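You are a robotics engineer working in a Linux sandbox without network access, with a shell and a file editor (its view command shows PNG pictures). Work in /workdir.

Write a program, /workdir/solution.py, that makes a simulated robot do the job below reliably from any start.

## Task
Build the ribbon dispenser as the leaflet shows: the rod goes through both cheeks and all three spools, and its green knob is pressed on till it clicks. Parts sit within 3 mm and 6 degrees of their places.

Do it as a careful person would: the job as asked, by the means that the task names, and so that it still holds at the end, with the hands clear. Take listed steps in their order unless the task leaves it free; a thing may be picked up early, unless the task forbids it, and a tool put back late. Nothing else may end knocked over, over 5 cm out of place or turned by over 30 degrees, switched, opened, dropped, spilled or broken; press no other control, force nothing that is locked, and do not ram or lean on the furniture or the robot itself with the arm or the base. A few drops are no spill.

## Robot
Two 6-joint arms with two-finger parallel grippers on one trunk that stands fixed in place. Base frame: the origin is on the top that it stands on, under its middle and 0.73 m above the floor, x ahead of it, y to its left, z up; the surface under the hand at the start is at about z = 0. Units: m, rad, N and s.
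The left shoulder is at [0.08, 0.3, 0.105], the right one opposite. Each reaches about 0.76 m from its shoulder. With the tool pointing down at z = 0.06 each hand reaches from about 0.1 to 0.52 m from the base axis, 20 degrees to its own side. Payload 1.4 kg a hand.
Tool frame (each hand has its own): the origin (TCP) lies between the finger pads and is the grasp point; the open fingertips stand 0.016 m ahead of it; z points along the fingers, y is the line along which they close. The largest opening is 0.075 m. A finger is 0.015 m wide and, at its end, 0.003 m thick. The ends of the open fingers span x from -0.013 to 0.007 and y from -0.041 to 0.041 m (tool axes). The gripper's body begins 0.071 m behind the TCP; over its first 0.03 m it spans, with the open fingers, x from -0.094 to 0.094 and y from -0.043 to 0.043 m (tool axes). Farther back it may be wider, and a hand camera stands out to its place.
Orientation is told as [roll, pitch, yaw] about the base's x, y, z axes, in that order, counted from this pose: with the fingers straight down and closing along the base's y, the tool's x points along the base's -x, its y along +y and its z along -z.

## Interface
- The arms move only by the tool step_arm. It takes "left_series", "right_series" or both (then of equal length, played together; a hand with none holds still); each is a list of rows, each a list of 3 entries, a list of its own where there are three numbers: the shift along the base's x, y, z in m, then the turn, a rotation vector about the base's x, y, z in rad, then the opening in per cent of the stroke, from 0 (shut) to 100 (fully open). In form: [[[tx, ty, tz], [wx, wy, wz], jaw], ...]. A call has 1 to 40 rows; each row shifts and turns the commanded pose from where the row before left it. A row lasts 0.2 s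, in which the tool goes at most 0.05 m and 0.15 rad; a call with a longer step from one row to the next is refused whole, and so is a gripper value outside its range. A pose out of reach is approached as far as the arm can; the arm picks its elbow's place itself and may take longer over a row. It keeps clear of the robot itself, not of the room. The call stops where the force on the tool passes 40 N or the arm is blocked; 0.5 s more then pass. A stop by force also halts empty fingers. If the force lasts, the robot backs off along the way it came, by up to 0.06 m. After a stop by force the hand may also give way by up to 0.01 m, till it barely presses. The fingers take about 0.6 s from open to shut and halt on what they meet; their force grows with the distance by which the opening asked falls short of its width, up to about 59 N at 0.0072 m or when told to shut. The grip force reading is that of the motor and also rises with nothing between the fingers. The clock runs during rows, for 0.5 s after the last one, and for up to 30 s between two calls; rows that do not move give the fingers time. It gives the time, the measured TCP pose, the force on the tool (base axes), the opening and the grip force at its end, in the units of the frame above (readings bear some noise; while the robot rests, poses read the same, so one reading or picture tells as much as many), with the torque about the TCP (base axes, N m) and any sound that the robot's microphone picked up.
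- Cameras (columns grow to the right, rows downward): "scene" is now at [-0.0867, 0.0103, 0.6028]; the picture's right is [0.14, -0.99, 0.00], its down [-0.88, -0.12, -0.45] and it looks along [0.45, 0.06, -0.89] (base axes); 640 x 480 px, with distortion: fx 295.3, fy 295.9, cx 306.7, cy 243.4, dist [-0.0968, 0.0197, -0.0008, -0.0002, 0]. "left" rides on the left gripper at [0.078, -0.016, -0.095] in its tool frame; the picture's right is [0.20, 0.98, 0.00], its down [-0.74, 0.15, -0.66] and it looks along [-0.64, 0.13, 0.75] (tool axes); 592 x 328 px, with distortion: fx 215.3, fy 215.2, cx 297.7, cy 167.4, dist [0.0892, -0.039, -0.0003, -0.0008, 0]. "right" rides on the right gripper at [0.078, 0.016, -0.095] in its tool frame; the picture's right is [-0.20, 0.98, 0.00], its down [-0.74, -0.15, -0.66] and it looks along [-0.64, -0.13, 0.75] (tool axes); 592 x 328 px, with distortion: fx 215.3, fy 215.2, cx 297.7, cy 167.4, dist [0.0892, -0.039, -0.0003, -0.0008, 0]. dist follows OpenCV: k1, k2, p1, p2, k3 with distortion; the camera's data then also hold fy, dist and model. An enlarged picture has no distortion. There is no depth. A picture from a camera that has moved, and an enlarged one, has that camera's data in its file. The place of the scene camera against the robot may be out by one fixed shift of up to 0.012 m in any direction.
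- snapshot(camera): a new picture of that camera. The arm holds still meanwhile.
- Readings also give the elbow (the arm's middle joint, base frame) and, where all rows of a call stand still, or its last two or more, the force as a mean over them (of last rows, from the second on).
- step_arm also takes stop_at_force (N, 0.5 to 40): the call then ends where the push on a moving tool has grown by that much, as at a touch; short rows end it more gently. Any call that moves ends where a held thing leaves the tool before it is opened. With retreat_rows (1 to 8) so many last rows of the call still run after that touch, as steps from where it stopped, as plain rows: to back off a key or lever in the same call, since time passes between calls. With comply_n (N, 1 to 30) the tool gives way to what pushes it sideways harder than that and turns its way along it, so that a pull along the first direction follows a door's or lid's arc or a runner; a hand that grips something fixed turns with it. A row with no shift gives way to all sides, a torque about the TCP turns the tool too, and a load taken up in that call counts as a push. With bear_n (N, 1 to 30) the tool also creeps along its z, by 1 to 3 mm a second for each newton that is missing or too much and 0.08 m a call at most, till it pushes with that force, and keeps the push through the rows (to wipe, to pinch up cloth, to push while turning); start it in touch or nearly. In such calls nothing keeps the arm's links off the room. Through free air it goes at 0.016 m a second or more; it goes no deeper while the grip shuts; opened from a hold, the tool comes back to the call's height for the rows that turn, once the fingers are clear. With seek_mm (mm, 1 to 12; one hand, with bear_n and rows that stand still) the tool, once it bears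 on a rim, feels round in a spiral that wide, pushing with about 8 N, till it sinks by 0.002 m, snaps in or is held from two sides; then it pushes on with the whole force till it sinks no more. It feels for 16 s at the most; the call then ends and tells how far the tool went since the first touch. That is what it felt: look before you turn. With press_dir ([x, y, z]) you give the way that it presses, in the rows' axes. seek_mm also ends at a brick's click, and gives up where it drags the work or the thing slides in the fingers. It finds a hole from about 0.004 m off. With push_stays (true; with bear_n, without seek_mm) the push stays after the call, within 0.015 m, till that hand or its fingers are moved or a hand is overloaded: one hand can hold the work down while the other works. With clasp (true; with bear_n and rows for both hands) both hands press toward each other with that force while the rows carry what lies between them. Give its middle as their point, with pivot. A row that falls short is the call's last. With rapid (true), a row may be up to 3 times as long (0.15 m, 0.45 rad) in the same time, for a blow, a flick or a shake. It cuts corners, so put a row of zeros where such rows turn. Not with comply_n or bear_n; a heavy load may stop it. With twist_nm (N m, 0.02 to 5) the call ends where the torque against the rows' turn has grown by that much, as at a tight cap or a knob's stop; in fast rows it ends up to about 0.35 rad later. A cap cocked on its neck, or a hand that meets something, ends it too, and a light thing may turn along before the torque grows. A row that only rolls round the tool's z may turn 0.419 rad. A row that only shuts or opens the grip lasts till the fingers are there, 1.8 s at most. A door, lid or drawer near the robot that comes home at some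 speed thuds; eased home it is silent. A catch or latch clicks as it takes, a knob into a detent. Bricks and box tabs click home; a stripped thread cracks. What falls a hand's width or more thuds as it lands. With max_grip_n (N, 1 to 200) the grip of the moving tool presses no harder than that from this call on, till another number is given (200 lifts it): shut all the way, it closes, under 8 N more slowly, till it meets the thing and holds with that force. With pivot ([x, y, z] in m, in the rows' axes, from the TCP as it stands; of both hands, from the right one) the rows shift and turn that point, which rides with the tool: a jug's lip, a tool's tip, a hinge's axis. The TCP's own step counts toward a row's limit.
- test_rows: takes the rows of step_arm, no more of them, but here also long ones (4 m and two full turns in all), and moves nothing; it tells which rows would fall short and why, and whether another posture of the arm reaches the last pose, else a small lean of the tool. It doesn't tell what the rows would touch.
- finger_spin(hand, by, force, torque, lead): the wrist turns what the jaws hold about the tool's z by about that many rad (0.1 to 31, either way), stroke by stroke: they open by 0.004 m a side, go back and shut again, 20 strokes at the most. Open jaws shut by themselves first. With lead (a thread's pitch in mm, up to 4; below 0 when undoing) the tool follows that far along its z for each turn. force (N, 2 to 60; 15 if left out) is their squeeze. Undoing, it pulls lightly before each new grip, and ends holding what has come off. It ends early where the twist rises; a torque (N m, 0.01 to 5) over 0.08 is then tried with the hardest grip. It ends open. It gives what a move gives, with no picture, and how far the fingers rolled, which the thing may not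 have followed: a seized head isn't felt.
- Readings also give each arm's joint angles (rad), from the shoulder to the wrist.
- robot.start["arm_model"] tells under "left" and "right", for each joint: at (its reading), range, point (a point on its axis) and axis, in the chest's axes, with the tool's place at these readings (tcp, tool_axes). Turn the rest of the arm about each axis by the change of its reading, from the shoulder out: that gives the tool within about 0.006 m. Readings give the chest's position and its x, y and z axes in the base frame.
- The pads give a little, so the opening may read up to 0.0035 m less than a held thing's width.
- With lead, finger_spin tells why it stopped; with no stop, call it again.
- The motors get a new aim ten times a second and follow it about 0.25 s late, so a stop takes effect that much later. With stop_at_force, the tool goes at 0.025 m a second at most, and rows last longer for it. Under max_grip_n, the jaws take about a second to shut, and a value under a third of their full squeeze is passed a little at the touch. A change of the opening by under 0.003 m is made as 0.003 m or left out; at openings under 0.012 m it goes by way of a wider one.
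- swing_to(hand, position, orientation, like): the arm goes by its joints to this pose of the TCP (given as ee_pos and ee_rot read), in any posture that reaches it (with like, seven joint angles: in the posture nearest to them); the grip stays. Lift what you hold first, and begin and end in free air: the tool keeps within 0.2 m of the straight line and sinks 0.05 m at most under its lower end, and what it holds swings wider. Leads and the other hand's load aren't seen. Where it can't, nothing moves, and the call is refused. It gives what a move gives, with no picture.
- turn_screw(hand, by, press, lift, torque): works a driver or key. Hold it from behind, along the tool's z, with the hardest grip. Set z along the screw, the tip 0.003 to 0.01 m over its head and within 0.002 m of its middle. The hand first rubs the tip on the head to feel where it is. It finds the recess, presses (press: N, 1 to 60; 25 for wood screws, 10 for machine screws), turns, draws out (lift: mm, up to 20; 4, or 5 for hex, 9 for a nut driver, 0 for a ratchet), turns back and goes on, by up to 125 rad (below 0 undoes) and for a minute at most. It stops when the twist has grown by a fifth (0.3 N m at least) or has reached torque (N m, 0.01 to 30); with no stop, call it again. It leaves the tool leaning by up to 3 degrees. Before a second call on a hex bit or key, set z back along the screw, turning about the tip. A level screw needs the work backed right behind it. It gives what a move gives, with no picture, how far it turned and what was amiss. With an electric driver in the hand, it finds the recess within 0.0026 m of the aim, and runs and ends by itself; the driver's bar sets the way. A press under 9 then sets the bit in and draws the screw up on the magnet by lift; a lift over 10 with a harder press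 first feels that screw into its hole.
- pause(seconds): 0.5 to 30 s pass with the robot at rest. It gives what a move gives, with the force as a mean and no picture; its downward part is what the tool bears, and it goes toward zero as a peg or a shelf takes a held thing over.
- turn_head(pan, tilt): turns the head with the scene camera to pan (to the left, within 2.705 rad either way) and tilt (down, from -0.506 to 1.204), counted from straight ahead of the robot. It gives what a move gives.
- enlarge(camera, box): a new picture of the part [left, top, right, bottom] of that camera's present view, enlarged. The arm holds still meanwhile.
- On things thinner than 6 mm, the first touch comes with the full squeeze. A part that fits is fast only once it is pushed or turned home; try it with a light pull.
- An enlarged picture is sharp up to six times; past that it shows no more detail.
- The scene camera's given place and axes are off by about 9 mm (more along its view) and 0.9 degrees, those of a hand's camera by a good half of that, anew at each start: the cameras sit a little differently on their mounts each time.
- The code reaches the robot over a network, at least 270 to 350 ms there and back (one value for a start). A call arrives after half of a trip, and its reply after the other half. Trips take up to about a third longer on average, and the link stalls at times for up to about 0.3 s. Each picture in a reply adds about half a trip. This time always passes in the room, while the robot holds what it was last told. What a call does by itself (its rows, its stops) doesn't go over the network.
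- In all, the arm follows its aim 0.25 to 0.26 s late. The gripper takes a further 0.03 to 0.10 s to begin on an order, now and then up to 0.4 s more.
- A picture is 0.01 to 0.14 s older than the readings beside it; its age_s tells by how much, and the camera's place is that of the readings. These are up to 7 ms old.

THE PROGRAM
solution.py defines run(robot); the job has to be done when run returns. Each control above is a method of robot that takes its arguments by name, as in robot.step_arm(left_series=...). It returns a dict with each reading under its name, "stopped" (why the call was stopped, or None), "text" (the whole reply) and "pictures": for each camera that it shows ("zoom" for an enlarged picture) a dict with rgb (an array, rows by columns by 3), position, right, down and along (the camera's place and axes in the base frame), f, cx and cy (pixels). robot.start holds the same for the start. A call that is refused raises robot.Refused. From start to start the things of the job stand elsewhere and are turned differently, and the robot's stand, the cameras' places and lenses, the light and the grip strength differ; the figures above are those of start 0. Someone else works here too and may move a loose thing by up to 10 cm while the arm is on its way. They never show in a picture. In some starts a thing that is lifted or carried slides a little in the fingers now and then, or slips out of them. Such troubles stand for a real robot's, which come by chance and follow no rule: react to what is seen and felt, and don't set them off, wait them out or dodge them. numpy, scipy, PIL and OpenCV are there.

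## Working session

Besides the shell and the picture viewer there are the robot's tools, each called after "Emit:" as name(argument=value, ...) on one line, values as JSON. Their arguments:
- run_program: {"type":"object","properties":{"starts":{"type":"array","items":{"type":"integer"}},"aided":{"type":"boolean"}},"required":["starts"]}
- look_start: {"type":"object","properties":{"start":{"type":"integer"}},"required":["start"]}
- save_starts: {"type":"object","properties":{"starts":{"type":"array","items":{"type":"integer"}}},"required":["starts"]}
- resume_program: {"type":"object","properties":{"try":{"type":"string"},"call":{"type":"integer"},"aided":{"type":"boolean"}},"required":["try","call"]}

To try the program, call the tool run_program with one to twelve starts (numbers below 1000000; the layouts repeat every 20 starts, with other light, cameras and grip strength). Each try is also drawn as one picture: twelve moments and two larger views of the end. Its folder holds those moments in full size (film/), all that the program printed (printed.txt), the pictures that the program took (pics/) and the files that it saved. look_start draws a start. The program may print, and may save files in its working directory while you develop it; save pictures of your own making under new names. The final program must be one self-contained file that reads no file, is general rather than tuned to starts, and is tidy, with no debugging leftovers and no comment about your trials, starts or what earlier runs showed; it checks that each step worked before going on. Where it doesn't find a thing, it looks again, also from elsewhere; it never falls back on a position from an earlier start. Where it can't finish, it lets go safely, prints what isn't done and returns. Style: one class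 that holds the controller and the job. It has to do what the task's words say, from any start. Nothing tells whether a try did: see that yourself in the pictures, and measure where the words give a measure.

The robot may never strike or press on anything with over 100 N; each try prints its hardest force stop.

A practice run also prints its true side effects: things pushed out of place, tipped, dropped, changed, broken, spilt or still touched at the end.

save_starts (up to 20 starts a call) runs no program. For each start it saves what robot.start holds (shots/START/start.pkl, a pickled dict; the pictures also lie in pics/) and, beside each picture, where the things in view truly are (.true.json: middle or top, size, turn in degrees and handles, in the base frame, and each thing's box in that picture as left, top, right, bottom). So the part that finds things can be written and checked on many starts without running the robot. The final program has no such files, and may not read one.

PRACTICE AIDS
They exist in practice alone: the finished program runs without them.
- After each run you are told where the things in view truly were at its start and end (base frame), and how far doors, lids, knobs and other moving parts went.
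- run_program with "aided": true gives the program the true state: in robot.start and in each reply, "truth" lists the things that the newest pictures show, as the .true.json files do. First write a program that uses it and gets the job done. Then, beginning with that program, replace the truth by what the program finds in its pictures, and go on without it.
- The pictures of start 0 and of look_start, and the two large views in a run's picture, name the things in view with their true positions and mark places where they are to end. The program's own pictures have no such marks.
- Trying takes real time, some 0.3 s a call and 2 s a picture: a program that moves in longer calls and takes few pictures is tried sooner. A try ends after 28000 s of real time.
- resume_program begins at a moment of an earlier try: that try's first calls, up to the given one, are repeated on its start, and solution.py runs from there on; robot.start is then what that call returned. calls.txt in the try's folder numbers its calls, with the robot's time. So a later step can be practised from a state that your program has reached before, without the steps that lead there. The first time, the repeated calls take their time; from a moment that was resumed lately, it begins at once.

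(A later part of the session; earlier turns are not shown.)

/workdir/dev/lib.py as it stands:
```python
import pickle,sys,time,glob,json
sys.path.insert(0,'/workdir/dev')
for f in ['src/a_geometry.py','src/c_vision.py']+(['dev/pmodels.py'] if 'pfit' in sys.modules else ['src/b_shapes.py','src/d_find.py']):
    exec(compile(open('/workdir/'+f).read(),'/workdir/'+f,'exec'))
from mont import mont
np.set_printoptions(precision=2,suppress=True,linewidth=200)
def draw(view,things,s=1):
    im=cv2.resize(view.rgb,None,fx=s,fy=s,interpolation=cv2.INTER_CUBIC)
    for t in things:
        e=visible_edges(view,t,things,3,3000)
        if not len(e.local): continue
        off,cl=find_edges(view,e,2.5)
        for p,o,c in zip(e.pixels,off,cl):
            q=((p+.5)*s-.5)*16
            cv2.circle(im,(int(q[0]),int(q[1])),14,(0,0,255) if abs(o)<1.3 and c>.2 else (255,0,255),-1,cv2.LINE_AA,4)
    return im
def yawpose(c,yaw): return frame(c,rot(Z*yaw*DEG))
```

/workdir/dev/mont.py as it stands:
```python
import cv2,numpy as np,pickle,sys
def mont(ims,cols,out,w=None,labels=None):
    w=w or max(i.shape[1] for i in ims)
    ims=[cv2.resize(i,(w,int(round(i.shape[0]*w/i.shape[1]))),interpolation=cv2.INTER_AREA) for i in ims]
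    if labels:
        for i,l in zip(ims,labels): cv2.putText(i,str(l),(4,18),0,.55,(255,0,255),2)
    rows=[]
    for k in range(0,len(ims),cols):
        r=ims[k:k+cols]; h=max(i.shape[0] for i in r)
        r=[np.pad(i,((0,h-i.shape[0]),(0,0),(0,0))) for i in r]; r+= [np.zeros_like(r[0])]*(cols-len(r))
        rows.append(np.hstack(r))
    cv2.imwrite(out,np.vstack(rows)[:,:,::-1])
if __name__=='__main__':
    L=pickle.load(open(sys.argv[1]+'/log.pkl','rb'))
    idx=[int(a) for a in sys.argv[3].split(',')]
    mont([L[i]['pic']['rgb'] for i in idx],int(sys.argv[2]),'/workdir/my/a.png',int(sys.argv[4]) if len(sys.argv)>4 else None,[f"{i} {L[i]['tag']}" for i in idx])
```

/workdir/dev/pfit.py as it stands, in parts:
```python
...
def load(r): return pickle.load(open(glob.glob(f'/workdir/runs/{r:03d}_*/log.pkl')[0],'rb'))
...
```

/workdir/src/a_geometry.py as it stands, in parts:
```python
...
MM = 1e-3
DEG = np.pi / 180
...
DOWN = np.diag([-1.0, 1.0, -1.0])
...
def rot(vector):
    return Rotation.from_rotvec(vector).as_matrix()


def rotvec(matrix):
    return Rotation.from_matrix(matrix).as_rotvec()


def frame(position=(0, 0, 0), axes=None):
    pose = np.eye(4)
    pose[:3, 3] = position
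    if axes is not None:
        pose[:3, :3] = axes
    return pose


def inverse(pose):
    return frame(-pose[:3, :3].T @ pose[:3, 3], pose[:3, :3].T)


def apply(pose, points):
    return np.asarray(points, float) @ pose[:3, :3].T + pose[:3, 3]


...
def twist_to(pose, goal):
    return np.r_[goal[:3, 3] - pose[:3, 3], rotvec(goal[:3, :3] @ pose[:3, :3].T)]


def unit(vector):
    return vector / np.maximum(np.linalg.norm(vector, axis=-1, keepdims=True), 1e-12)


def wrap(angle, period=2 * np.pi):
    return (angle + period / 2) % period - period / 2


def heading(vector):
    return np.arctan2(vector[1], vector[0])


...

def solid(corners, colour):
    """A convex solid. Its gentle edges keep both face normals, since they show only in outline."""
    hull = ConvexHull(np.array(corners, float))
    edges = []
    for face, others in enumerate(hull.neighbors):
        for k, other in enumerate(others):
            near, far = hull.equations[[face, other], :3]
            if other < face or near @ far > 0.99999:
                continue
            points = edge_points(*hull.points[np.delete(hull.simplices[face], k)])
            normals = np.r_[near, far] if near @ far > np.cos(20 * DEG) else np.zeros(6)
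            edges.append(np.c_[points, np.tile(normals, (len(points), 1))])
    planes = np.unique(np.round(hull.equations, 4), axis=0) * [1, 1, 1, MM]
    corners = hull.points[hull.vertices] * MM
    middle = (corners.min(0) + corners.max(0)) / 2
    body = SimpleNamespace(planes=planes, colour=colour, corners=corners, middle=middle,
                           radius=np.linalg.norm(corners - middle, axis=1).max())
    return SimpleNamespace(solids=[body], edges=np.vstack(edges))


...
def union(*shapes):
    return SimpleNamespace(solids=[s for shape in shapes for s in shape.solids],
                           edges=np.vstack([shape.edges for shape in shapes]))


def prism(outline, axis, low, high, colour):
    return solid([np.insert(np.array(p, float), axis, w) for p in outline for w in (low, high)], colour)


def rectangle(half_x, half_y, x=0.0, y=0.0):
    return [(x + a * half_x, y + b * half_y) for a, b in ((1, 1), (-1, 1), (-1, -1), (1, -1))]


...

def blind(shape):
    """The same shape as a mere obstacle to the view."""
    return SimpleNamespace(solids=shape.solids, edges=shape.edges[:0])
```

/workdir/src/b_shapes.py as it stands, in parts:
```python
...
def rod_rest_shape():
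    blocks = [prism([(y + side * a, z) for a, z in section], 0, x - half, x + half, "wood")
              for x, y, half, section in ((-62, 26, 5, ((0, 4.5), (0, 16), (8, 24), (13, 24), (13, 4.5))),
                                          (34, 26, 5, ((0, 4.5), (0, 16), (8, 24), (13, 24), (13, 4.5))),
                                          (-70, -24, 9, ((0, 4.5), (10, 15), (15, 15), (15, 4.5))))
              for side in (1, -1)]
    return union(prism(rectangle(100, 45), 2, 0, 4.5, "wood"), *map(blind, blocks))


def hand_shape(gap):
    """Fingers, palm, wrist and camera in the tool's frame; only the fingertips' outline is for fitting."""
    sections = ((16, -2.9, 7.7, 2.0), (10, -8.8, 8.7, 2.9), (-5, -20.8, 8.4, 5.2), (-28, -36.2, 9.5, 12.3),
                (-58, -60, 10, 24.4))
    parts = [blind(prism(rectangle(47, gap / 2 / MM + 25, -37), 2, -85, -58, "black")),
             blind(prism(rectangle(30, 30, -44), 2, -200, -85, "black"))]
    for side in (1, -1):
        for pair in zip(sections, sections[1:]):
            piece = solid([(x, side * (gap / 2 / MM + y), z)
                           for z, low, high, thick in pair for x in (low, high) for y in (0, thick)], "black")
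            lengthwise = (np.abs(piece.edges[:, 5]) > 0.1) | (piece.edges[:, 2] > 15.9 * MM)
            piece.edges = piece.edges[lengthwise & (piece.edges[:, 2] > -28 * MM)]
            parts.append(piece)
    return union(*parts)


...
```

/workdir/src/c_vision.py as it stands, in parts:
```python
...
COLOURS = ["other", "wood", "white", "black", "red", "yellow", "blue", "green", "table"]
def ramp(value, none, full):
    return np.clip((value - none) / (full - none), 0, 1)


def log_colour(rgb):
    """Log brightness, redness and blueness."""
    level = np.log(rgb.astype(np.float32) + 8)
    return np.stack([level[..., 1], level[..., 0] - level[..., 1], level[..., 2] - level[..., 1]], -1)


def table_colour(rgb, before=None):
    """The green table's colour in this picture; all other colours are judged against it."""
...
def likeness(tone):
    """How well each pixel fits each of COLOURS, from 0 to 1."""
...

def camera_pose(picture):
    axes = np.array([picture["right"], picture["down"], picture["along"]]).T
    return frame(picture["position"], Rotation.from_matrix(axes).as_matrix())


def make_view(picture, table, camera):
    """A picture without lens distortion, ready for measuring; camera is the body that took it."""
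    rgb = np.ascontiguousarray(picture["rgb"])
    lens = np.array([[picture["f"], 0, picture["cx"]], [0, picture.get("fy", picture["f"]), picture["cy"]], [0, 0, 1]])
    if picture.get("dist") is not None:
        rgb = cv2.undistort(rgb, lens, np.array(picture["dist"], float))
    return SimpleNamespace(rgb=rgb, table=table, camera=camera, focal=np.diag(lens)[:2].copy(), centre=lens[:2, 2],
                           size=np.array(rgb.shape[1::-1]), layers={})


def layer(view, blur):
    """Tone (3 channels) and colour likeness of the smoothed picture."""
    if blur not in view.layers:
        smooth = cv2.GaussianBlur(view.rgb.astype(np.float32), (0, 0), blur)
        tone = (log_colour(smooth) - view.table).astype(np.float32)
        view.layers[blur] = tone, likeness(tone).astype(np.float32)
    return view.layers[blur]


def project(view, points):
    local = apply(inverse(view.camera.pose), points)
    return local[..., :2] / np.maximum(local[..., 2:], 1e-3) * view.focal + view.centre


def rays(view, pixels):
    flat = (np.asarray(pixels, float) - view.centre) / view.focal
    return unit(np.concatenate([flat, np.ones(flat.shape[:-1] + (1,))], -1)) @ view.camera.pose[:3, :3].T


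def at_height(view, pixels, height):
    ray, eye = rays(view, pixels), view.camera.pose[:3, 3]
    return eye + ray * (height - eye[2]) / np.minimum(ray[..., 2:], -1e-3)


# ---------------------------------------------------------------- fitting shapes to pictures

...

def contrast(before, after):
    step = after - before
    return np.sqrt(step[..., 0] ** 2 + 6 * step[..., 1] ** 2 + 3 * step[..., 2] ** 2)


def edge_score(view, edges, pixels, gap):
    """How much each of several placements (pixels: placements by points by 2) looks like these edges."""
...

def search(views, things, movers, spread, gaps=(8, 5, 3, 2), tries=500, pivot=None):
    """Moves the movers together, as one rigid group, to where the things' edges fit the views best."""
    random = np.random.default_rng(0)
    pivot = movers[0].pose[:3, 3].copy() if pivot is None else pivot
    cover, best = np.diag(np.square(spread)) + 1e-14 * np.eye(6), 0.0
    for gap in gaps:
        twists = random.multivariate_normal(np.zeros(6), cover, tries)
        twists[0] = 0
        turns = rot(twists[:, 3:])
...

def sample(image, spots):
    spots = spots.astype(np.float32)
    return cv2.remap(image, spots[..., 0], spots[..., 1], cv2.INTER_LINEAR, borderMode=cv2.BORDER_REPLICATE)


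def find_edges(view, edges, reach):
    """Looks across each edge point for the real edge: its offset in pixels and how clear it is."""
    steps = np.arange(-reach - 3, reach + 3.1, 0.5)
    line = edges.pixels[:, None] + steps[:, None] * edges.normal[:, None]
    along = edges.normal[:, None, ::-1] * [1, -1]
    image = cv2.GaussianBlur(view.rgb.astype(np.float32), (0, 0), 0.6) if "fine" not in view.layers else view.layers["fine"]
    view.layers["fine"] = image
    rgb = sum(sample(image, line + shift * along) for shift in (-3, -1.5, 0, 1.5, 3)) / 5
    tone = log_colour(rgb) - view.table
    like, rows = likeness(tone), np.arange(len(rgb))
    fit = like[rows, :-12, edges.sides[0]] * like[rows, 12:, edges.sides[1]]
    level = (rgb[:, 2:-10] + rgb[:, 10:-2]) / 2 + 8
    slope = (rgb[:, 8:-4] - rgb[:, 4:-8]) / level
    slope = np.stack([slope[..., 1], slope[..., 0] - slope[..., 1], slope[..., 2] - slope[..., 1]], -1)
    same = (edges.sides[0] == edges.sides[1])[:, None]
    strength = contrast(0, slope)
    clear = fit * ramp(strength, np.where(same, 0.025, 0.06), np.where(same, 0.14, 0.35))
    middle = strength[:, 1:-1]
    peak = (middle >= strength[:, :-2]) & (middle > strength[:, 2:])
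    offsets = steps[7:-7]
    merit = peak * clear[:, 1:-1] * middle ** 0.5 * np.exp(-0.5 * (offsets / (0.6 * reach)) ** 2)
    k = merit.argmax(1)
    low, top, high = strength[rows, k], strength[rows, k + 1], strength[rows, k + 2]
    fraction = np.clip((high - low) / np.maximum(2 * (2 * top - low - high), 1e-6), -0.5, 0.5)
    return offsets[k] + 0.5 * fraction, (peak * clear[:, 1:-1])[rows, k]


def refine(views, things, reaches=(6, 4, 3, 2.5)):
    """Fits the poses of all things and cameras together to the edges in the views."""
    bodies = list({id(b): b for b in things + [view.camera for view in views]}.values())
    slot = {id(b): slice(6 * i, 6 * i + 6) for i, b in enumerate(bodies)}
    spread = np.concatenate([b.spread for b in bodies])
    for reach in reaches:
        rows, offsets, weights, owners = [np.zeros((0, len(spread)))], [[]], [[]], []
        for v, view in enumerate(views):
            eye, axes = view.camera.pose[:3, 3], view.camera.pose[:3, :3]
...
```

View /workdir/start0/pics/000_scene.png

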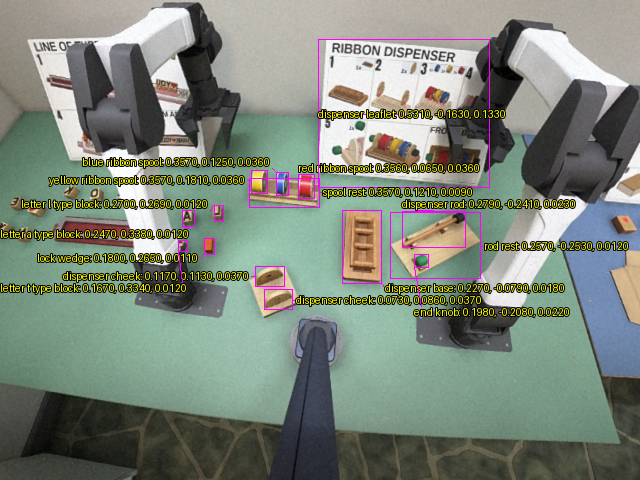

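```bash
cd /workdir && ls my pics start0/pics runs/*; cat shots/0/pics/000_scene.true.json | head -c 3500; python3 - <<'E'
import sys; sys.path.insert(0,'dev')
from mont import mont
import pickle
ims=[pickle.load(open(f'shots/{i}/start.pkl','rb'))['pictures']['scene']['rgb'] for i in range(12)]
mont(ims,4,'my/a.png',480,list(range(12)))
E
```

```text
my:
a.png
b.png
m.png
m0.png
m1.png
m2.png
m3.png
m4.png

pics:

runs/002_start2:
calls.txt
film.png
printed.txt
solution.py

runs/003_start2:
calls.txt
film.png
printed.txt
solution.py

runs/004_start3:
calls.txt
film.png
log.pkl
printed.txt
solution.py

runs/005_start4:
calls.txt
film.png
log.pkl
printed.txt
solution.py

runs/006_start14:
calls.txt
film
film.png
log.pkl
pics
printed.txt
solution.py

start0/pics:
000_left.json
000_left.png
000_right.json
000_right.png
000_scene.json
000_scene.png
{"time_s": 0.0, "things": [{"name": "dispenser base", "centre": [0.227, -0.079, 0.018], "size": [0.17, 0.08, 0.035], "yaw": 2.0, "tilt": 0, "foot_top_z": [0.0, 0.035], "box": [342, 210, 381, 283]}, {"name": "red ribbon spool", "centre": [0.356, 0.065, 0.036], "size": [0.054, 0.054, 0.03], "yaw": 90.0, "tilt": 90, "foot_top_z": [0.009, 0.063], "box": [298, 174, 314, 198]}, {"name": "yellow ribbon spool", "centre": [0.357, 0.181, 0.036], "size": [0.054, 0.054, 0.024], "yaw": 90.0, "tilt": 90, "foot_top_z": [0.009, 0.063], "box": [251, 170, 267, 193]}, {"name": "blue ribbon spool", "centre": [0.357, 0.125, 0.036], "size": [0.054, 0.054, 0.018], "yaw": 90.0, "tilt": 90, "foot_top_z": [0.009, 0.063], "box": [276, 172, 288, 195]}, {"name": "dispenser cheek", "centre": [0.073, 0.086, 0.037], "size": [0.008, 0.06, 0.064], "yaw": 31.0, "tilt": 0, "foot_top_z": [0.005, 0.069], "box": [264, 289, 292, 309]}, {"name": "dispenser cheek", "centre":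 [0.117, 0.113, 0.037], "size": [0.008, 0.06, 0.064], "yaw": 31.0, "tilt": 0, "foot_top_z": [0.005, 0.069], "box": [255, 266, 284, 286]}, {"name": "dispenser rod", "centre": [0.279, -0.241, 0.023], "size": [0.024, 0.024, 0.174], "yaw": -53.0, "tilt": 90, "foot_top_z": [0.011, 0.035], "box": [402, 211, 465, 247]}, {"name": "end knob", "centre": [0.198, -0.208, 0.022], "size": [0.024, 0.024, 0.022], "yaw": 130.0, "tilt": 90, "foot_top_z": [0.01, 0.034], "box": [414, 254, 428, 267]}, {"name": "letter l type block", "centre": [0.27, 0.269, 0.012], "size": [0.018, 0.03, 0.023], "yaw": -75.0, "tilt": 0, "foot_top_z": [0.0, 0.023], "box": [214, 205, 223, 221]}, {"name": "letter a type block", "centre": [0.247, 0.338, 0.012], "size": [0.023, 0.03, 0.023], "yaw": -71.0, "tilt": 0, "foot_top_z": [0.0, 0.023], "box": [182, 210, 194, 226]}, {"name": "dispenser leaflet", "centre": [0.531, -0.163, 0.133], "size": [0.42, 0.193, 0.265], "yaw": -88.0, "tilt": 0, "foot_top_z": [0.0, 0.265], "box": [318, 39, 489, 187]}, {"name": "rod rest", "centre": [0.257, -0.253, 0.012], "size": [0.2, 0.09, 0.024], "yaw": -56.0, "tilt": 0, "foot_top_z": [0.0, 0.024], "box": [390, 212, 480, 278]}, {"name": "letter u type block", "centre": [0.292, 0.44, 0.012], "size": [0.02, 0.03, 0.023], "yaw": -157.0, "tilt": 0, "foot_top_z": [0.0, 0.023]}, {"name": "spool rest", "centre": [0.357, 0.121, 0.009], "size": [0.17, 0.07, 0.018], "yaw": -90.0, "tilt": 0, "foot_top_z": [0.0, 0.018], "box": [249, 178, 319, 207]}, {"name": "lock wedge", "centre": [0.18, 0.265, 0.011], "size": [0.016, 0.03, 0.022], "yaw": -77.0, "tilt": 0, "foot_top_z": [0.0, 0.023], "box": [204, 238, 214, 254]}, {"name": "letter t type block", "centre": [0.167, 0.334, 0.012], "size": [0.02, 0.03, 0.023], "yaw": -96.0, "tilt": 0, "foot_top_z": [0.0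, 0.023], "box": [178, 240, 187, 251]}]}
```

View /workdir/my/a.png

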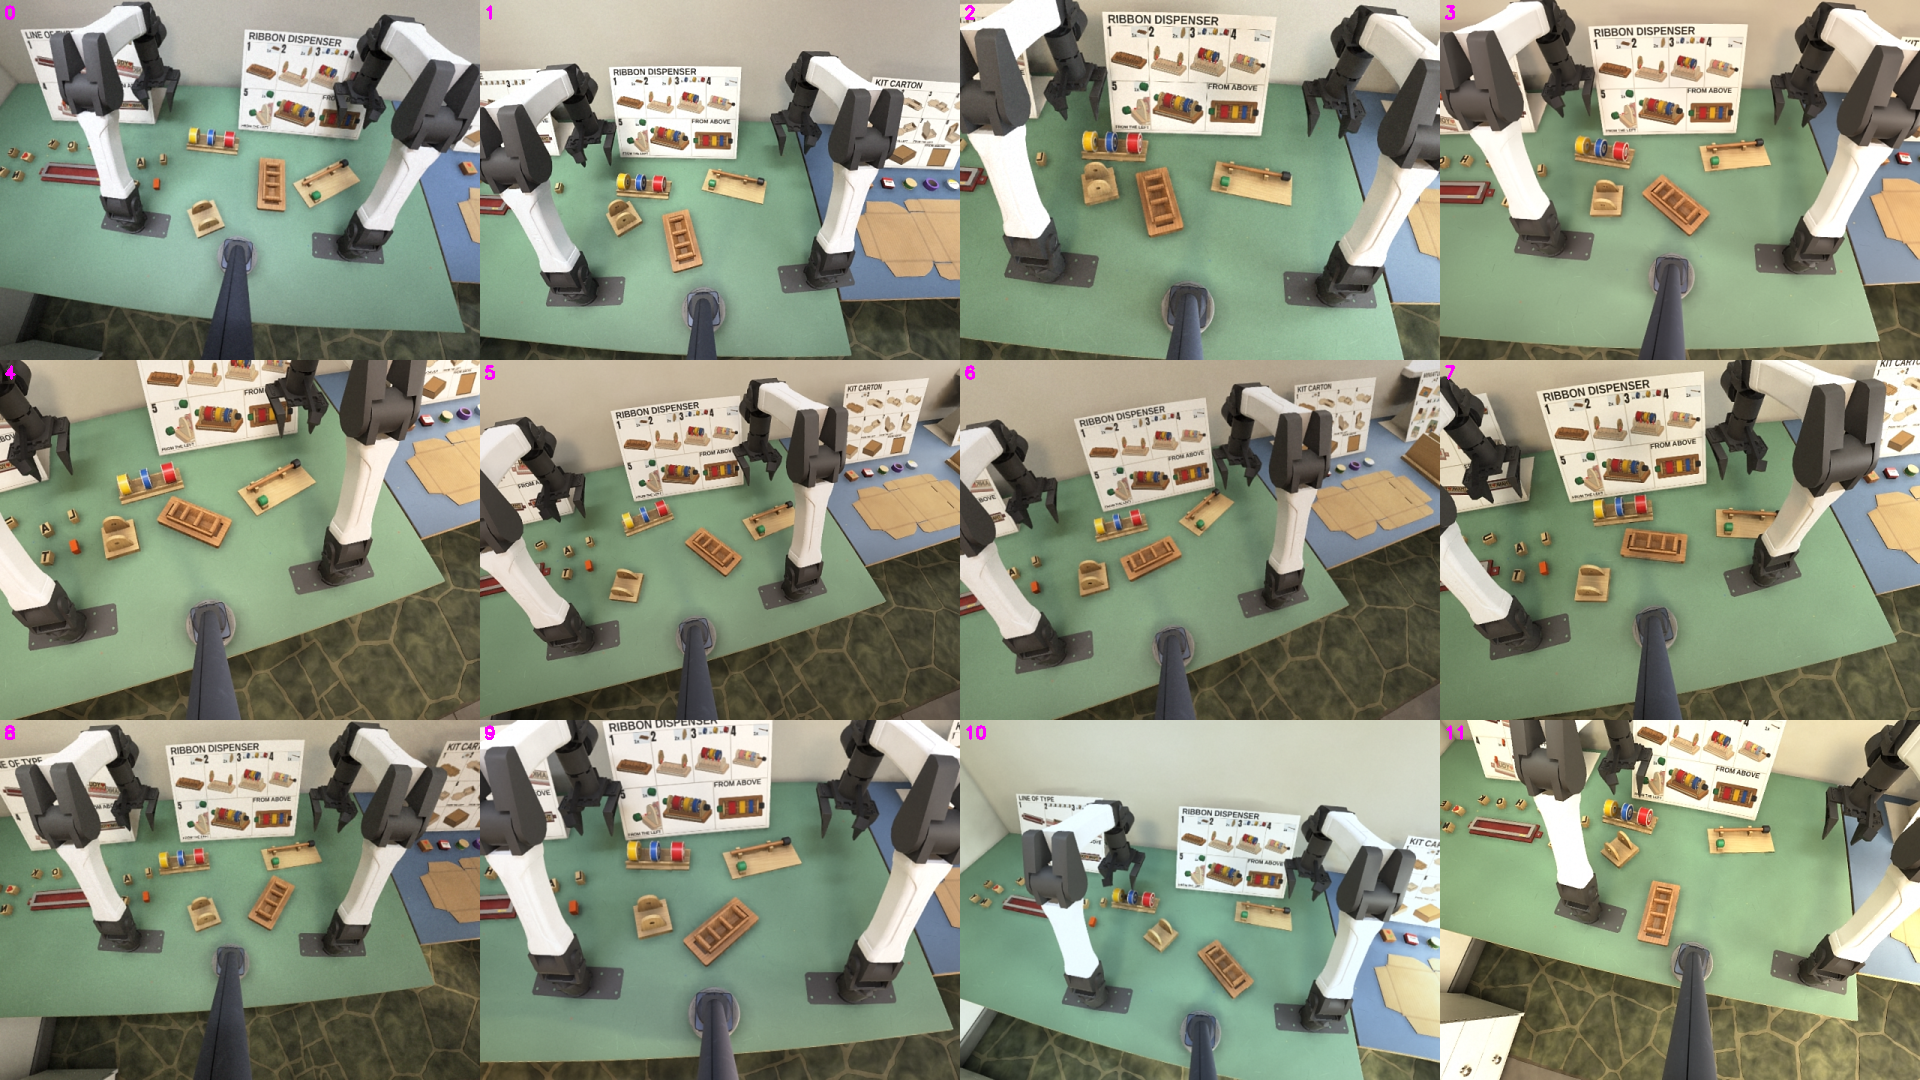

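```bash
cd /workdir && python3 - <<'E'
import pickle,numpy as np
np.set_printoptions(precision=4,suppress=True,linewidth=200)
L=pickle.load(open('runs/006_start14/log.pkl','rb'))
for i in (0,1,2,5):
    p=L[i]['pic']; print({k:(v if k!='rgb' else v.shape) for k,v in p.items()})
print({k:v for k,v in L[5]['r'].items() if k!='text'})
d=pickle.load(open('shots/2/start.pkl','rb'))
for h in ('left','right'):
    print(d['arm_model'][h])
E
cat runs/006_start14/calls.txt | head -8; cat dev/pfit.py | head -60
```

```text
{'position': array([-0.0813,  0.    ,  0.6067]), 'right': array([ 0.0003, -1.    ,  0.    ]), 'down': array([-0.8683, -0.0003, -0.496 ]), 'along': array([ 0.496 ,  0.0002, -0.8683]), 'f': 354.4, 'cx': 306.7, 'cy': 243.4, 'fy': 355.1, 'dist': array([-0.0968,  0.0197, -0.0008, -0.0002,  0.    ]), 'model': 'radial', 'age_s': 0.046, 'rgb': (480, 640, 3)}
{'position': array([0.2213, 0.1839, 0.2167]), 'right': array([-0.2048,  0.9788, -0.0019]), 'down': array([0.7411, 0.1564, 0.6529]), 'along': array([ 0.6393,  0.1324, -0.7574]), 'f': 215.3, 'cx': 297.7, 'cy': 167.4, 'fy': 215.2, 'dist': array([ 0.0892, -0.039 , -0.0003, -0.0008,  0.    ]), 'model': 'radial', 'age_s': 0.022, 'rgb': (328, 592, 3)}
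{'position': array([0.2213, 0.184 , 0.2167]), 'right': array([-0.2054,  0.9787, -0.0018]), 'down': array([0.7411, 0.1567, 0.6528]), 'along': array([ 0.6392,  0.1328, -0.7575]), 'f': 523.6, 'cx': 292.6, 'cy': 169.7, 'age_s': 0.017, 'rgb': (328, 592, 3)}
{'position': array([-0.0813,  0.    ,  0.6067]), 'right': array([ 0.0003, -1.    ,  0.    ]), 'down': array([-0.8683, -0.0003, -0.496 ]), 'along': array([ 0.496 ,  0.0002, -0.8683]), 'f': 1643.1, 'cx': -25.5, 'cy': 532.6, 'age_s': 0.034, 'rgb': (480, 640, 3)}
{'stopped': None, 't': 9.1, 'left_ee_pos': [0.299, 0.2005, 0.1224], 'left_ee_rot': [-0.004, 0.005, 0.002], 'left_ft_force': [1.9, -0.3, 0.3], 'left_moment': [-0.02, 0.03, 0.0], 'left_finger_gap': 0.075, 'left_grasp_force': 0.1, 'left_joint angles': [0.335, 0.108, 0.0, 1.723, 1.314, 1.566, 0.337], 'left_elbow': [0.106, 0.2839, 0.3669], 'right_ee_pos': [0.2963, -0.1211, 0.1206], 'right_ee_rot': [0.0, -0.005, 0.0], 'right_ft_force': [-2.5, -1.5, -2.9], 'right_moment': [0.01, -0.04, 0.05], 'right_finger_gap': 0.075, 'right_grasp_force': 0.0, 'right_joint angles': [0.569, 0.227, 0.0, 1.588, 1.321, 1.574, 0.571], 'right_elbow': [0.1271, -0.257, 0.362], "right joints allow a turn about the tool's z of": [1.396, -2.793], 'chest position': [0.0, -0.0001, 0.1051], 'chest axes': [[1.0, 0.0, 0.0], [0.0, 1.0, 0.0], [0.0, 0.0, 1.0]], 'head pan, tilt': [0.0, 1.052]}
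{'at': [0.00663, 0.43947, 0.0, 1.32383, 1.3926, 1.56573, 0.00646], 'range': [[-2.58309, 3.01942], [-1.53589, 2.05949], [0.0, 0.0], [0.03491, 3.05433], [-1.53589, 1.53589], [0.03491, 3.10669], [-2.05949, 2.05949]], 'point': [[0.06, 0.3, -0.0409], [0.08, 0.2998, 0.0], [0.08, 0.2998, 0.0], [0.1923, 0.2991, 0.2389], [0.4443, 0.2974, 0.2509], [0.4827, 0.2972, 0.1764], [0.4427, 0.2973, 0.1416]], 'axis': [[0.0, 0.0, -1.0], [0.0067, 1.0, 0.0], [0.0, 0.0, 0.0], [0.0067, 1.0, 0.0], [0.0067, 1.0, 0.0], [0.9999, -0.0067, -0.0144], [0.0144, 0.005, 0.9999]], 'slides': [False, False, False, False, False, False, False], 'tcp': [0.3968, 0.2966, 0.0113], 'tool_axes': [[-0.9999, 0.0002, 0.0144], [0.0001, 1.0, -0.005], [-0.0144, -0.005, -0.9999]]}
{'at': [0.00681, 0.45221, 0.0, 1.28788, 1.43204, 1.568, 0.00855], 'range': [[-2.58309, 3.01942], [-1.53589, 2.05949], [0.0, 0.0], [0.03491, 3.05433], [-1.53589, 1.53589], [0.03491, 3.10669], [-2.05949, 2.05949]], 'point': [[0.06, -0.3, -0.0409], [0.08, -0.2998, 0.0], [0.08, -0.2998, 0.0], [0.1953, -0.299, 0.2375], [0.4469, -0.2973, 0.2554], [0.4842, -0.2971, 0.1802], [0.4436, -0.2973, 0.1461]], 'axis': [[0.0, 0.0, 1.0], [-0.0069, 1.0, 0.0], [0.0, 0.0, 0.0], [-0.0069, 1.0, 0.0], [-0.0069, 1.0, 0.0], [-0.9995, -0.0069, 0.0304], [-0.0305, 0.0025, -0.9995]], 'slides': [False, False, False, False, False, False, False], 'tcp': [0.3956, -0.2969, 0.0165], 'tool_axes': [[-0.9995, 0.0018, 0.0305], [0.0018, 1.0, 0.0025], [-0.0305, 0.0025, -0.9995]]}
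1 1.3 s turn_head
2 1.6 s snapshot
3 3.9 s step_arm
4 5.7 s step_arm
5 6.1 s snapshot
6 6.6 s enlarge
7 7.2 s snapshot
8 7.7 s enlarge
from lib import *
from scipy.spatial import cKDTree
def pfit(groups,P,names,reaches,sig=2.0):
    """groups: list of (views, things); things have .make(p)"""
    P0=dict(P)
    for reach in reaches:
        makers={t.make for vs,ts in groups for t in ts}
        shapes={m:m(P) for m in makers}; der={}
        for m in makers:
            e=shapes[m].edges; D=np.zeros((len(e),len(names),3))
            key=lambda e:np.c_[e[:,:3],np.abs(e[:,3:6])*.01]
            for k,n in enumerate(names):
                q=dict(P); q[n]+=.02; e2=m(q).edges
                j=cKDTree(key(e2)).query(key(e))[1]; d=e2[j,:3]-e[:,:3]; d-=e2[j,3:6]*(d*e2[j,3:6]).sum(1)[:,None]
                d[np.linalg.norm(d,axis=1)>6e-5]=0
                D[:,k]=d/.02
            der[m]=(cKDTree(e[:,:3]),D)
        bodies={}
        for vs,ts in groups:
            for t in ts: t.shape=shapes[t.make]; bodies[id(t)]=t
            for v in vs: bodies[id(v.camera)]=v.camera
        bodies=list(bodies.values()); slot={id(b):slice(6*i,6*i+6) for i,b in enumerate(bodies)}
        spread=np.concatenate([b.spread for b in bodies]+[[sig]*len(names)])
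        rows=[];offs=[];ws=[]
        for vs,ts in groups:
          for view in vs:
            eye,axes=view.camera.pose[:3,3],view.camera.pose[:3,:3]
            for t in ts:
                e=visible_edges(view,t,ts,3,1200)
                if not len(e.local): continue
                o,c=find_edges(view,e,reach)
                pts=apply(t.pose,e.local); local=(pts-eye)@axes
                pull=e.normal*view.focal/local[:,2:]; pull=np.c_[pull,-(pull*local[:,:2]).sum(1)/local[:,2]]@axes.T
                row=np.zeros((len(pts),len(spread)))
                row[:,slot[id(t)]]=np.c_[pull,np.cross(pts-t.pose[:3,3],pull)]
                row[:,slot[id(view.camera)]]=-np.c_[pull,np.cross(pts-eye,pull)]
                tree,D=der[t.make]
                row[:,-len(names):]=np.einsum('nkc,nc->nk',D[tree.query(e.local)[1]],pull@t.pose[:3,:3])
                rows.append(row*spread);offs.append(o);ws.append(c)
        rows=np.vstack(rows);offs=np.concatenate(offs);ws=np.concatenate(ws)
        drift=np.concatenate([twist_to(b.prior,b.pose) for b in bodies]+[[P[n]-P0[n] for n in names]])/spread
        step=np.zeros(len(spread))
        for scale in np.linspace(reach/1.5,max(.7,reach/4),6):
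            w=.3*ws/(1+((offs-rows@step)/scale)**2)**2
            H=rows.T@(rows*w[:,None])+np.eye(len(spread))
            step=np.linalg.solve(H,rows.T@(w*offs)-drift)
        inl=((ws>.2)&(np.abs(offs-rows@step)<1.3)).mean()
        step*=spread
        for b in bodies: b.pose=nudge(b.pose,step[slot[id(b)]])
        for k,n in enumerate(names): P[n]+=step[-len(names)+k]
    sd=np.sqrt(np.diag(np.linalg.inv(H)))[-len(names):]*sig
    print('inl %.2f'%inl,' '.join(f'{n}={P[n]:.2f}({s:.2f})' for n,s in zip(names,sd)))
    for vs,ts in groups:
        for t in ts: t.shape=t.make(P)
def thing(make,pose,shift=0,turn=0):
    b=body(pose,shift,turn,make(P)); b.make=make; return b
def group(L,idx,shift=.006,turn=2*DEG):
    cam=body(camera_pose(L[idx[0]]['pic']),shift,turn)
    tab=table_colour(L[idx[0]]['pic']['rgb'])
    return [make_view(L[i]['pic'],table_colour(L[i]['pic']['rgb'],tab),cam) for i in idx],cam
```

```bash
cd /workdir && python3 dev/mont.py runs/006_start14 4 0,2,5,6,8,10,11,12 480
```

```text
(no output)
```

View /workdir/my/a.png

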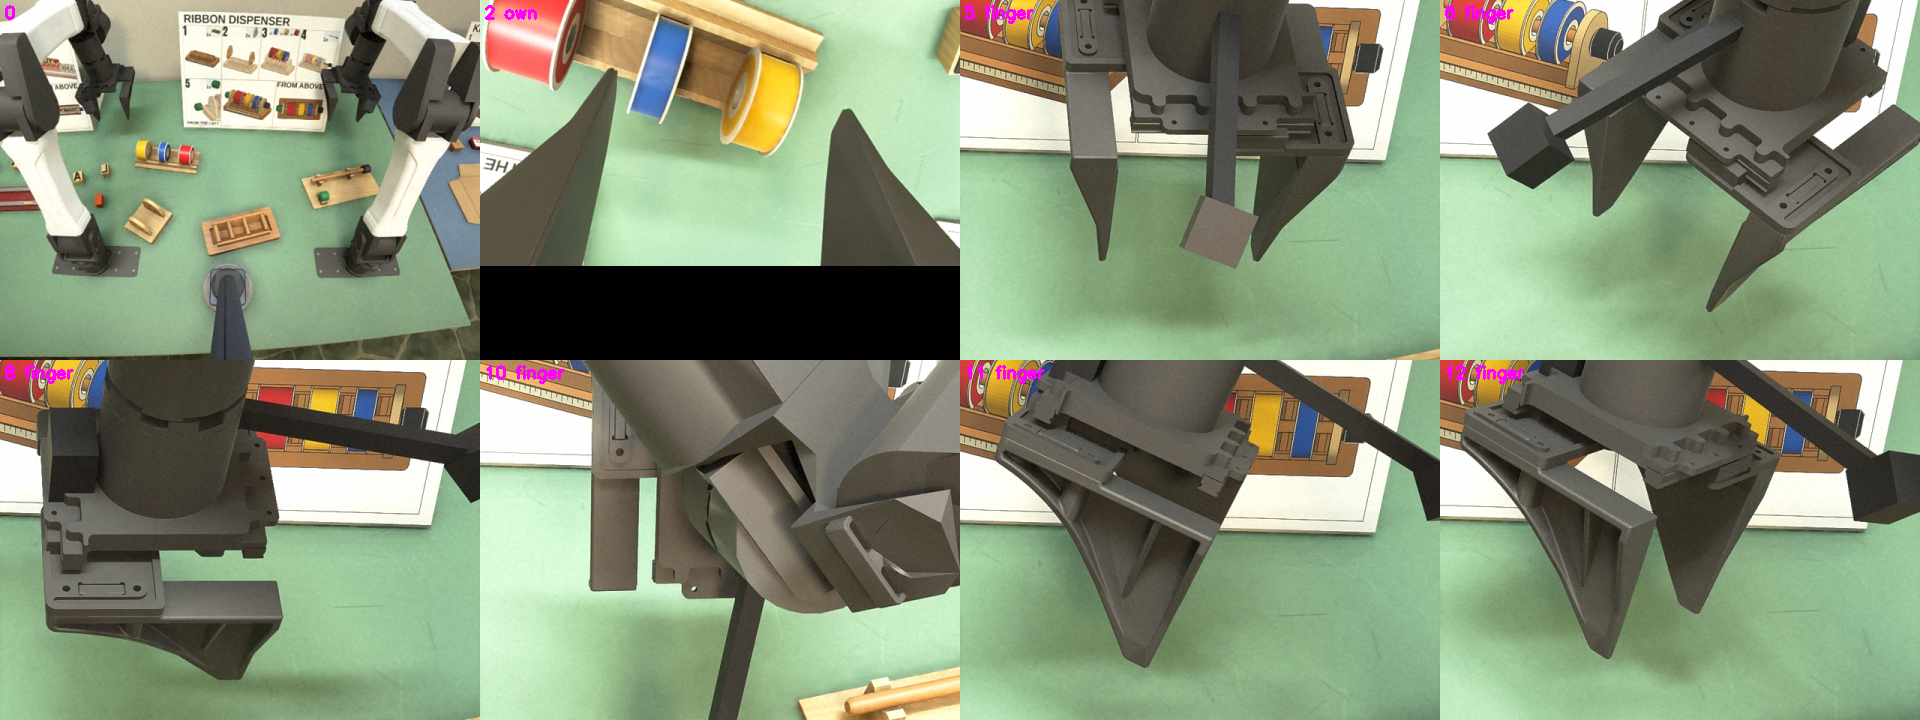

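```bash
cd /workdir && mkdir -p old && cp -r src old/src1 && cp dev/lib.py old/lib1.py && python3 - <<'E'
s=open('src/c_vision.py').read()
head=s[:s.index('def camera_pose')]
mid_contrast=s[s.index('def contrast('):s.index('def search(')]
mid_find=s[s.index('def sample('):s.index('def refine(')]
mid_find=mid_find.replace('''    image = cv2.GaussianBlur(view.rgb.astype(np.float32), (0, 0), 0.6) if "fine" not in view.layers else view.layers["fine"]
    view.layers["fine"] = image
    rgb = sum(sample(image,''','''    rgb = sum(sample(view.smooth,''')
new=head+'''def camera_pose(picture):
    axes = np.array([picture["right"], picture["down"], picture["along"]]).T
    return frame(picture["position"], Rotation.from_matrix(axes).as_matrix())


def lens_matrix(picture):
    return np.array([[picture["f"], 0, picture["cx"]], [0, picture.get("fy", picture["f"]), picture["cy"]], [0, 0, 1]])


def make_view(picture, camera):
    """A picture without lens distortion, ready for measuring; camera is the body that took it."""
    rgb, lens = np.ascontiguousarray(picture["rgb"]), lens_matrix(picture)
    if picture.get("dist") is not None:
        rgb = cv2.undistort(rgb, lens, np.array(picture["dist"], float))
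    return SimpleNamespace(rgb=rgb, smooth=cv2.GaussianBlur(rgb.astype(np.float32), (0, 0), 0.6), layers={},
                           table=table_colour(rgb, camera.table), camera=camera, size=np.array(rgb.shape[1::-1]),
                           focal=np.diag(lens)[:2].copy(), centre=lens[:2, 2])


def layer(view, blur):
    """Tone (3 channels) and colour likeness of the smoothed picture."""
    if blur not in view.layers:
        smooth = cv2.GaussianBlur(view.rgb.astype(np.float32), (0, 0), blur)
        tone = (log_colour(smooth) - view.table).astype(np.float32)
        view.layers[blur] = tone, likeness(tone).astype(np.float32)
    return view.layers[blur]


def project(view, points):
    local = apply(inverse(where(view.camera)), points)
    return local[..., :2] / np.maximum(local[..., 2:], 1e-3) * view.focal + view.centre


def rays(view, pixels):
    flat = (np.asarray(pixels, float) - view.centre) / view.focal
    return unit(np.concatenate([flat, np.ones(flat.shape[:-1] + (1,))], -1)) @ where(view.camera)[:3, :3].T


def zoom_box(camera, points, margin):
    """The part of a camera's picture that holds these points with a margin round them."""
    size = np.array(camera.picture["rgb"].shape[1::-1])
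    local = apply(inverse(where(camera)), points)
    local = np.vstack([local + margin * np.array([a, a, 0]) for a in (1, -1)])
    flat = np.clip(local[:, :2] / np.maximum(local[:, 2:], 0.02), -1.4, 1.4)
    pixels = cv2.projectPoints(np.c_[flat, np.ones(len(flat))], np.zeros(3), np.zeros(3), lens_matrix(camera.picture),
                               np.array(camera.picture["dist"], float))[0].reshape(-1, 2).clip(0, size)
    half = size * np.clip((np.ptp(pixels, axis=0) / size).max(), 1 / 6, 1) / 2
    middle = np.clip((pixels.min(0) + pixels.max(0)) / 2, half, size - half)
    return np.rint(np.r_[middle - half, middle + half]).astype(int).tolist()


# ---------------------------------------------------------------- fitting shapes to pictures
# A body (part, hand or camera) rides on a parent or stands in the world. Its slack says how far it may be from
# where it is expected, along and about its own axes.

def slack(shift, turn):
    return np.r_[np.broadcast_to(shift, 3) * MM, np.broadcast_to(turn, 3) * DEG] + 1e-7


def attach(thing, parent, pose, play):
    thing.parent, thing.slack = parent, play
    thing.local = thing.expected = pose if parent is None else inverse(where(parent)) @ pose
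    return thing


def body(name, shape, parent, pose, play):
    return attach(SimpleNamespace(name=name, shape=shape, seen=0.0, count=0), parent, pose, play)


def where(thing):
    return thing.local if thing.parent is None else where(thing.parent) @ thing.local


def lineage(thing):
    return [] if thing is None else [thing] + lineage(thing.parent)


def rides_on(thing, carrier):
    return any(link is carrier for link in lineage(thing))


def corners(thing):
    return apply(where(thing), np.vstack([part.corners for part in thing.shape.solids]))


def cast(eye, directions, scene, inset=0.0):
    """Distance to the first solid along each ray, and that solid's colour."""
    distance = np.full(len(directions), np.inf)
    colour = np.zeros(len(directions), int)
    for thing in scene:
        pose = where(thing)
        origin, local = apply(inverse(pose), eye), directions @ pose[:3, :3]
        for part in thing.shape.solids:
            to_middle = part.middle - origin
            near = np.flatnonzero(to_middle @ to_middle - (local @ to_middle) ** 2 < part.radius ** 2)
            if not len(near):
                continue
            rate = local[near] @ part.planes[:, :3].T
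            reach = -(part.planes[:, :3] @ origin + part.planes[:, 3] + inset) / np.where(rate == 0, 1e-12, rate)
            enter = np.where(rate < 0, reach, -np.inf).max(1)
            hit = (enter < np.where(rate >= 0, reach, np.inf).min(1)) & (enter > 0) & (enter < distance[near])
            distance[near[hit]] = enter[hit]
            colour[near[hit]] = COLOURS.index(part.colour)
    return distance, colour


def visible_edges(view, thing, scene, margin, most=500):
    """The edge points of a thing that show in a view, with the colours due on their two sides."""
    pose, camera = where(thing), where(view.camera)
    edges, eye = thing.shape.edges, camera[:3, 3]
    sight = edges[:, :3] - apply(inverse(pose), eye)
    edges = edges[(sight * edges[:, 6:9]).sum(1) * (sight * edges[:, 9:]).sum(1) <= 0]
    points = apply(pose, edges[:, :3])
    pixels = project(view, points)
    along = project(view, apply(pose, edges[:, :3] + MM * edges[:, 3:6])) - pixels
    depth = (points - eye) @ camera[:3, 2]
    keep = ((pixels > 3) & (pixels < view.size - 4)).all(1) & (depth > 0.02)
    keep = np.flatnonzero(keep & (np.linalg.norm(along, axis=1) * depth > 0.25 * MM * view.focal[0]))
    length = np.linalg.norm(points[keep] - eye, axis=1)
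    keep = keep[cast(eye, unit(points[keep] - eye), scene, 0.12 * MM)[0] > length]
    if len(keep) > most:
        keep = keep[np.linspace(0, len(keep) - 1, most).astype(int)]
    normal = unit(along[keep])[:, ::-1] * [1, -1]
    beside = np.vstack([pixels[keep] - margin * normal, pixels[keep] + margin * normal])
    sides = cast(eye, rays(view, beside), scene)[1].reshape(2, -1)
    shows = (sides != COLOURS.index("black")).any(0)
    return SimpleNamespace(points=points[keep[shows]], pixels=pixels[keep[shows]], normal=normal[shows],
                           sides=sides[:, shows])


'''+mid_contrast+'''def search(views, things, scene, mover, spread, gaps=(8, 5, 3, 2), tries=500):
    """Moves one body, with all that rides on it, to where the things' edges fit the views best."""
    random = np.random.default_rng(0)
    cover, best = np.diag(np.square(spread)), 0.0
    for gap in gaps:
        twists = random.multivariate_normal(np.zeros(6), cover, tries, check_valid="ignore")
        twists[0] = 0
        shifts, turns, pose = twists[:, None, :3], rot(twists[:, 3:]), where(mover)
        score, total = np.zeros(tries), 0
        for view in views:
            riding = rides_on(view.camera, mover)
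            for thing in things:
                if riding == rides_on(thing, mover):
                    continue
                edges = visible_edges(view, thing, scene, gap, 160)
                points = apply(inverse(pose), edges.points)
                if len(points) < 4:
                    continue
                moved = (points - shifts) @ turns if riding else points @ turns.transpose(0, 2, 1) + shifts
                score += len(points) * edge_score(view, edges, project(view, apply(pose, moved)), gap)
                total += len(points)
        if not total:
            return 0.0
        order = np.argsort(-score, kind="stable")
        step, best = twists[order[0]], score[order[0]] / total
        elite = twists[order[:max(8, tries // 25)]] - step
        cover = 0.7 * elite.T @ elite / len(elite) + 0.04 * cover
        mover.local = mover.local @ frame(step[:3], rot(step[3:]))
    return best


'''+mid_find+'''def refine(views, things, scene, reaches=(6, 4, 2.5)):
    """Fits things, cameras and their carriers together to the edges in the views, and notes how much was seen."""
    bodies = {link.name: link for end in things + [view.camera for view in views] for link in lineage(end)}
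    slot = {name: slice(6 * i, 6 * i + 6) for i, name in enumerate(bodies)}
    spread = np.concatenate([b.slack for b in bodies.values()])
    for reach in reaches:
        rows, offsets, weights, owners = [np.zeros((0, len(spread)))], [[]], [[]], []
        for view in views:
            eye, axes = where(view.camera)[:3, 3], where(view.camera)[:3, :3]
            for thing in things:
                edges = visible_edges(view, thing, scene, 3)
                if not len(edges.points):
                    continue
                offset, clear = find_edges(view, edges, reach)
                local = (edges.points - eye) @ axes
                pull = edges.normal * view.focal / local[:, 2:]
                pull = np.c_[pull, -(pull * local[:, :2]).sum(1) / local[:, 2]] @ axes.T
                row = np.zeros((len(local), len(spread)))
                for sign, end in ((1, thing), (-1, view.camera)):
                    for link in lineage(end):
                        own = pull @ where(link)[:3, :3]
                        lever = apply(inverse(where(link)), edges.points)
                        row[:, slot[link.name]] += sign * np.c_[own, np.cross(lever, own)]
                rows.append(row * spread)
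                offsets.append(offset)
                weights.append(clear)
                owners += [(thing.name, view.camera.name)] * len(local)
        rows, offsets, weights = np.vstack(rows), np.concatenate(offsets), np.concatenate(weights)
        drift = np.concatenate([twist_to(frame(), inverse(b.expected) @ b.local) for b in bodies.values()]) / spread
        step = np.zeros(len(spread))
        for scale in np.linspace(reach / 2, max(0.7, reach / 5), 6):
            weight = 0.3 * weights / (1 + ((offsets - rows @ step) / scale) ** 2) ** 2
            firmness = rows.T @ (rows * weight[:, None]) + np.eye(len(spread))
            step = np.linalg.solve(firmness, rows.T @ (weight * offsets) - drift)
        for name, b in bodies.items():
            twist = (step * spread)[slot[name]]
            b.local = b.local @ frame(twist[:3], rot(twist[3:]))
    owners = np.array(owners, str).reshape(-1, 2)
    found = ramp(weights, 0.05, 0.4) * (np.abs(offsets - rows @ step) < 1.3)
    for thing in things:
        mine = owners[:, 0] == thing.name
        thing.count, thing.seen = found[mine].sum(), found[mine].sum() / max(mine.sum(), 1)
        thing.seen_by = {view.camera.name: found[part].sum() / max(part.sum(), 10)
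                         for view in views for part in [mine & (owners[:, 1] == view.camera.name)]}
'''
open('src/c_vision.py','w').write(new)
E
cat > src/e_arms.py <<'E'


# ---------------------------------------------------------------- arms

HANDS = ("left", "right")
JOINTS = [0, 1, 3, 4, 5, 6]
STROKE = 0.075


def tool_axes(yaw, tilt):
    """Fingers down, then leant away from the hand's camera by tilt, then turned about the vertical (degrees)."""
    return rot(Z * yaw * DEG) @ rot(-Y * tilt * DEG) @ DOWN


def arm_model(model, chest):
    return SimpleNamespace(rest=np.array(model["at"])[JOINTS], limits=np.array(model["range"])[JOINTS],
                           points=np.array(model["point"])[JOINTS] + chest, axes=unit(np.array(model["axis"])[JOINTS]),
                           tool=frame(np.array(model["tcp"]) + chest, rot(rotvec(np.array(model["tool_axes"]).T))))


def forward(arm, angles):
    """Tool poses, Jacobians and joint places for rows of joint angles."""
    moved = np.tile(np.eye(4), (len(angles), 1, 1))
    points, axes = [], []
    for point, axis, turn in zip(arm.points, arm.axes, (angles - arm.rest).T):
        points.append(moved[:, :3, :3] @ point + moved[:, :3, 3])
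        axes.append(moved[:, :3, :3] @ axis)
        joint = np.tile(np.eye(4), (len(angles), 1, 1))
        joint[:, :3, :3] = rot(turn[:, None] * axis)
        joint[:, :3, 3] = point - joint[:, :3, :3] @ point
        moved = moved @ joint
    tool, points, axes = moved @ arm.tool, np.stack(points, 1), np.stack(axes, 1)
    return tool, np.concatenate([np.cross(axes, tool[:, None, :3, 3] - points), axes], 2).transpose(0, 2, 1), points


def solve_arm(arm, poses):
    """Joint angles for tool poses, and how far each set stays inside its limits (below 0: out of reach)."""
    poses = np.reshape(poses, (-1, 4, 4))
    wrists = poses[:, :3, :3] @ apply(inverse(arm.tool), arm.points[4]) + poses[:, :3, 3]
    bearing = heading((wrists - arm.points[0]).T) - heading(arm.points[4] - arm.points[0])
    angles = np.tile(arm.rest, (len(poses), 1))
    angles[:, 0] += bearing * np.sign(arm.axes[0, 2])
    left_over = forward(arm, angles)[0][:, :3, :3].transpose(0, 2, 1) @ poses[:, :3, :3]
    roll = np.arctan2(left_over[:, 1, 0] - left_over[:, 0, 1], left_over[:, 0, 0] + left_over[:, 1, 1])
    angles[:, 5] += roll * np.sign(arm.axes[5] @ arm.tool[:3, 2])
    for _ in range(16):
        tool, jacobian, _ = forward(arm, angles)
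        miss = np.c_[poses[:, :3, 3] - tool[:, :3, 3], rotvec(poses[:, :3, :3] @ tool[:, :3, :3].transpose(0, 2, 1))]
        across = jacobian.transpose(0, 2, 1)
        step = np.linalg.solve(across @ jacobian + 1e-5 * np.eye(6), across @ miss[..., None])[..., 0]
        angles += step * np.minimum(1, 0.4 / (np.abs(step).max(1, keepdims=True) + 1e-9))
    angles[:, 5] = wrap(angles[:, 5])
    margin = np.minimum(angles - arm.limits[:, 0], arm.limits[:, 1] - angles).min(1)
    return angles, np.where(np.abs(miss).max(1) < 1e-3, margin, -1.0)


def arm_shape(arm, angles):
    """Shoulder, upper arm and forearm in the world's frame."""
    points = forward(arm, angles[None])[2][0] / MM
    points = [points[0] * [1, 1, 0], *points[1:5]]
    ball = 34 * np.vstack([np.eye(3), -np.eye(3)]) @ rot(Z * (heading(points[3] - points[0]) + np.pi / 4)).T
    return union(*[solid(np.vstack([a + ball, b + ball]), "other", False) for a, b in zip(points, points[1:])])


def clearance(points, scene):
    """How near any of these points comes to the table or to a thing."""
    nearest = points[:, 2].min()
    for thing in scene:
        local = apply(inverse(where(thing)), points)
        for part in thing.shape.solids:
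            near = local[np.linalg.norm(local - part.middle, axis=1) < part.radius + max(nearest, 0)]
            if len(near):
                nearest = min(nearest, (near @ part.planes[:, :3].T + part.planes[:, 3]).max(1).min())
    return nearest
E
python3 - <<'E'
s=open('/workdir/src/a_geometry.py').read()
s=s.replace('def solid(corners, colour):','def solid(corners, colour, outlined=True):').replace('''    edges = []
    for face, others in enumerate(hull.neighbors):''','''    edges = [np.zeros((0, 12))]
    for face, others in enumerate(hull.neighbors if outlined else []):''')
s=s.replace('''def prism(outline, axis, low, high, colour):
    return solid([np.insert(np.array(p, float), axis, w) for p in outline for w in (low, high)], colour)''','''def prism(outline, axis, low, high, colour, outlined=True):
    return solid([np.insert(np.array(p, float), axis, w) for p in outline for w in (low, high)], colour, outlined)''')
s=s[:s.index('\n\ndef blind')]
open('/workdir/src/a_geometry.py','w').write(s)
s=open('/workdir/src/b_shapes.py').read()
s=s.replace('x - half, x + half, "wood")','x - half, x + half, "wood", False)').replace('*map(blind, blocks)','*blocks')
s=s.replace('def hand_shape(gap):','def hand_shape(gap, camera):').replace('''    parts = [blind(prism(rectangle(47, gap / 2 / MM + 25, -37), 2, -85, -58, "black")),
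             blind(prism(rectangle(30, 30, -44), 2, -200, -85, "black"))]''','''    cube = apply(camera, [(x * MM, y * MM, z * MM) for x, y in rectangle(13, 13) for z in (-26, -1)]) / MM
    stalk = [end + [0, y, z] for y, z in rectangle(6, 6) for end in (cube.mean(0), np.array([-44, 0, -120]))]
    parts = [prism(rectangle(47, max(gap / 2 / MM + 25, 43), -37), 2, -85, -58, "black", False),
             prism(rectangle(30, 30, -44), 2, -200, -85, "black", False),
             solid(cube, "black", False), solid(stalk, "black", False)]''')
open('/workdir/src/b_shapes.py','w').write(s)
E
tail -5 src/a_geometry.py
```

```text
    return solid([p for x, radius in profile for p in ring(x, radius)], colour)


def mirrored(outline):
    return list(outline) + [(-a, b) for a, b in outline]
```

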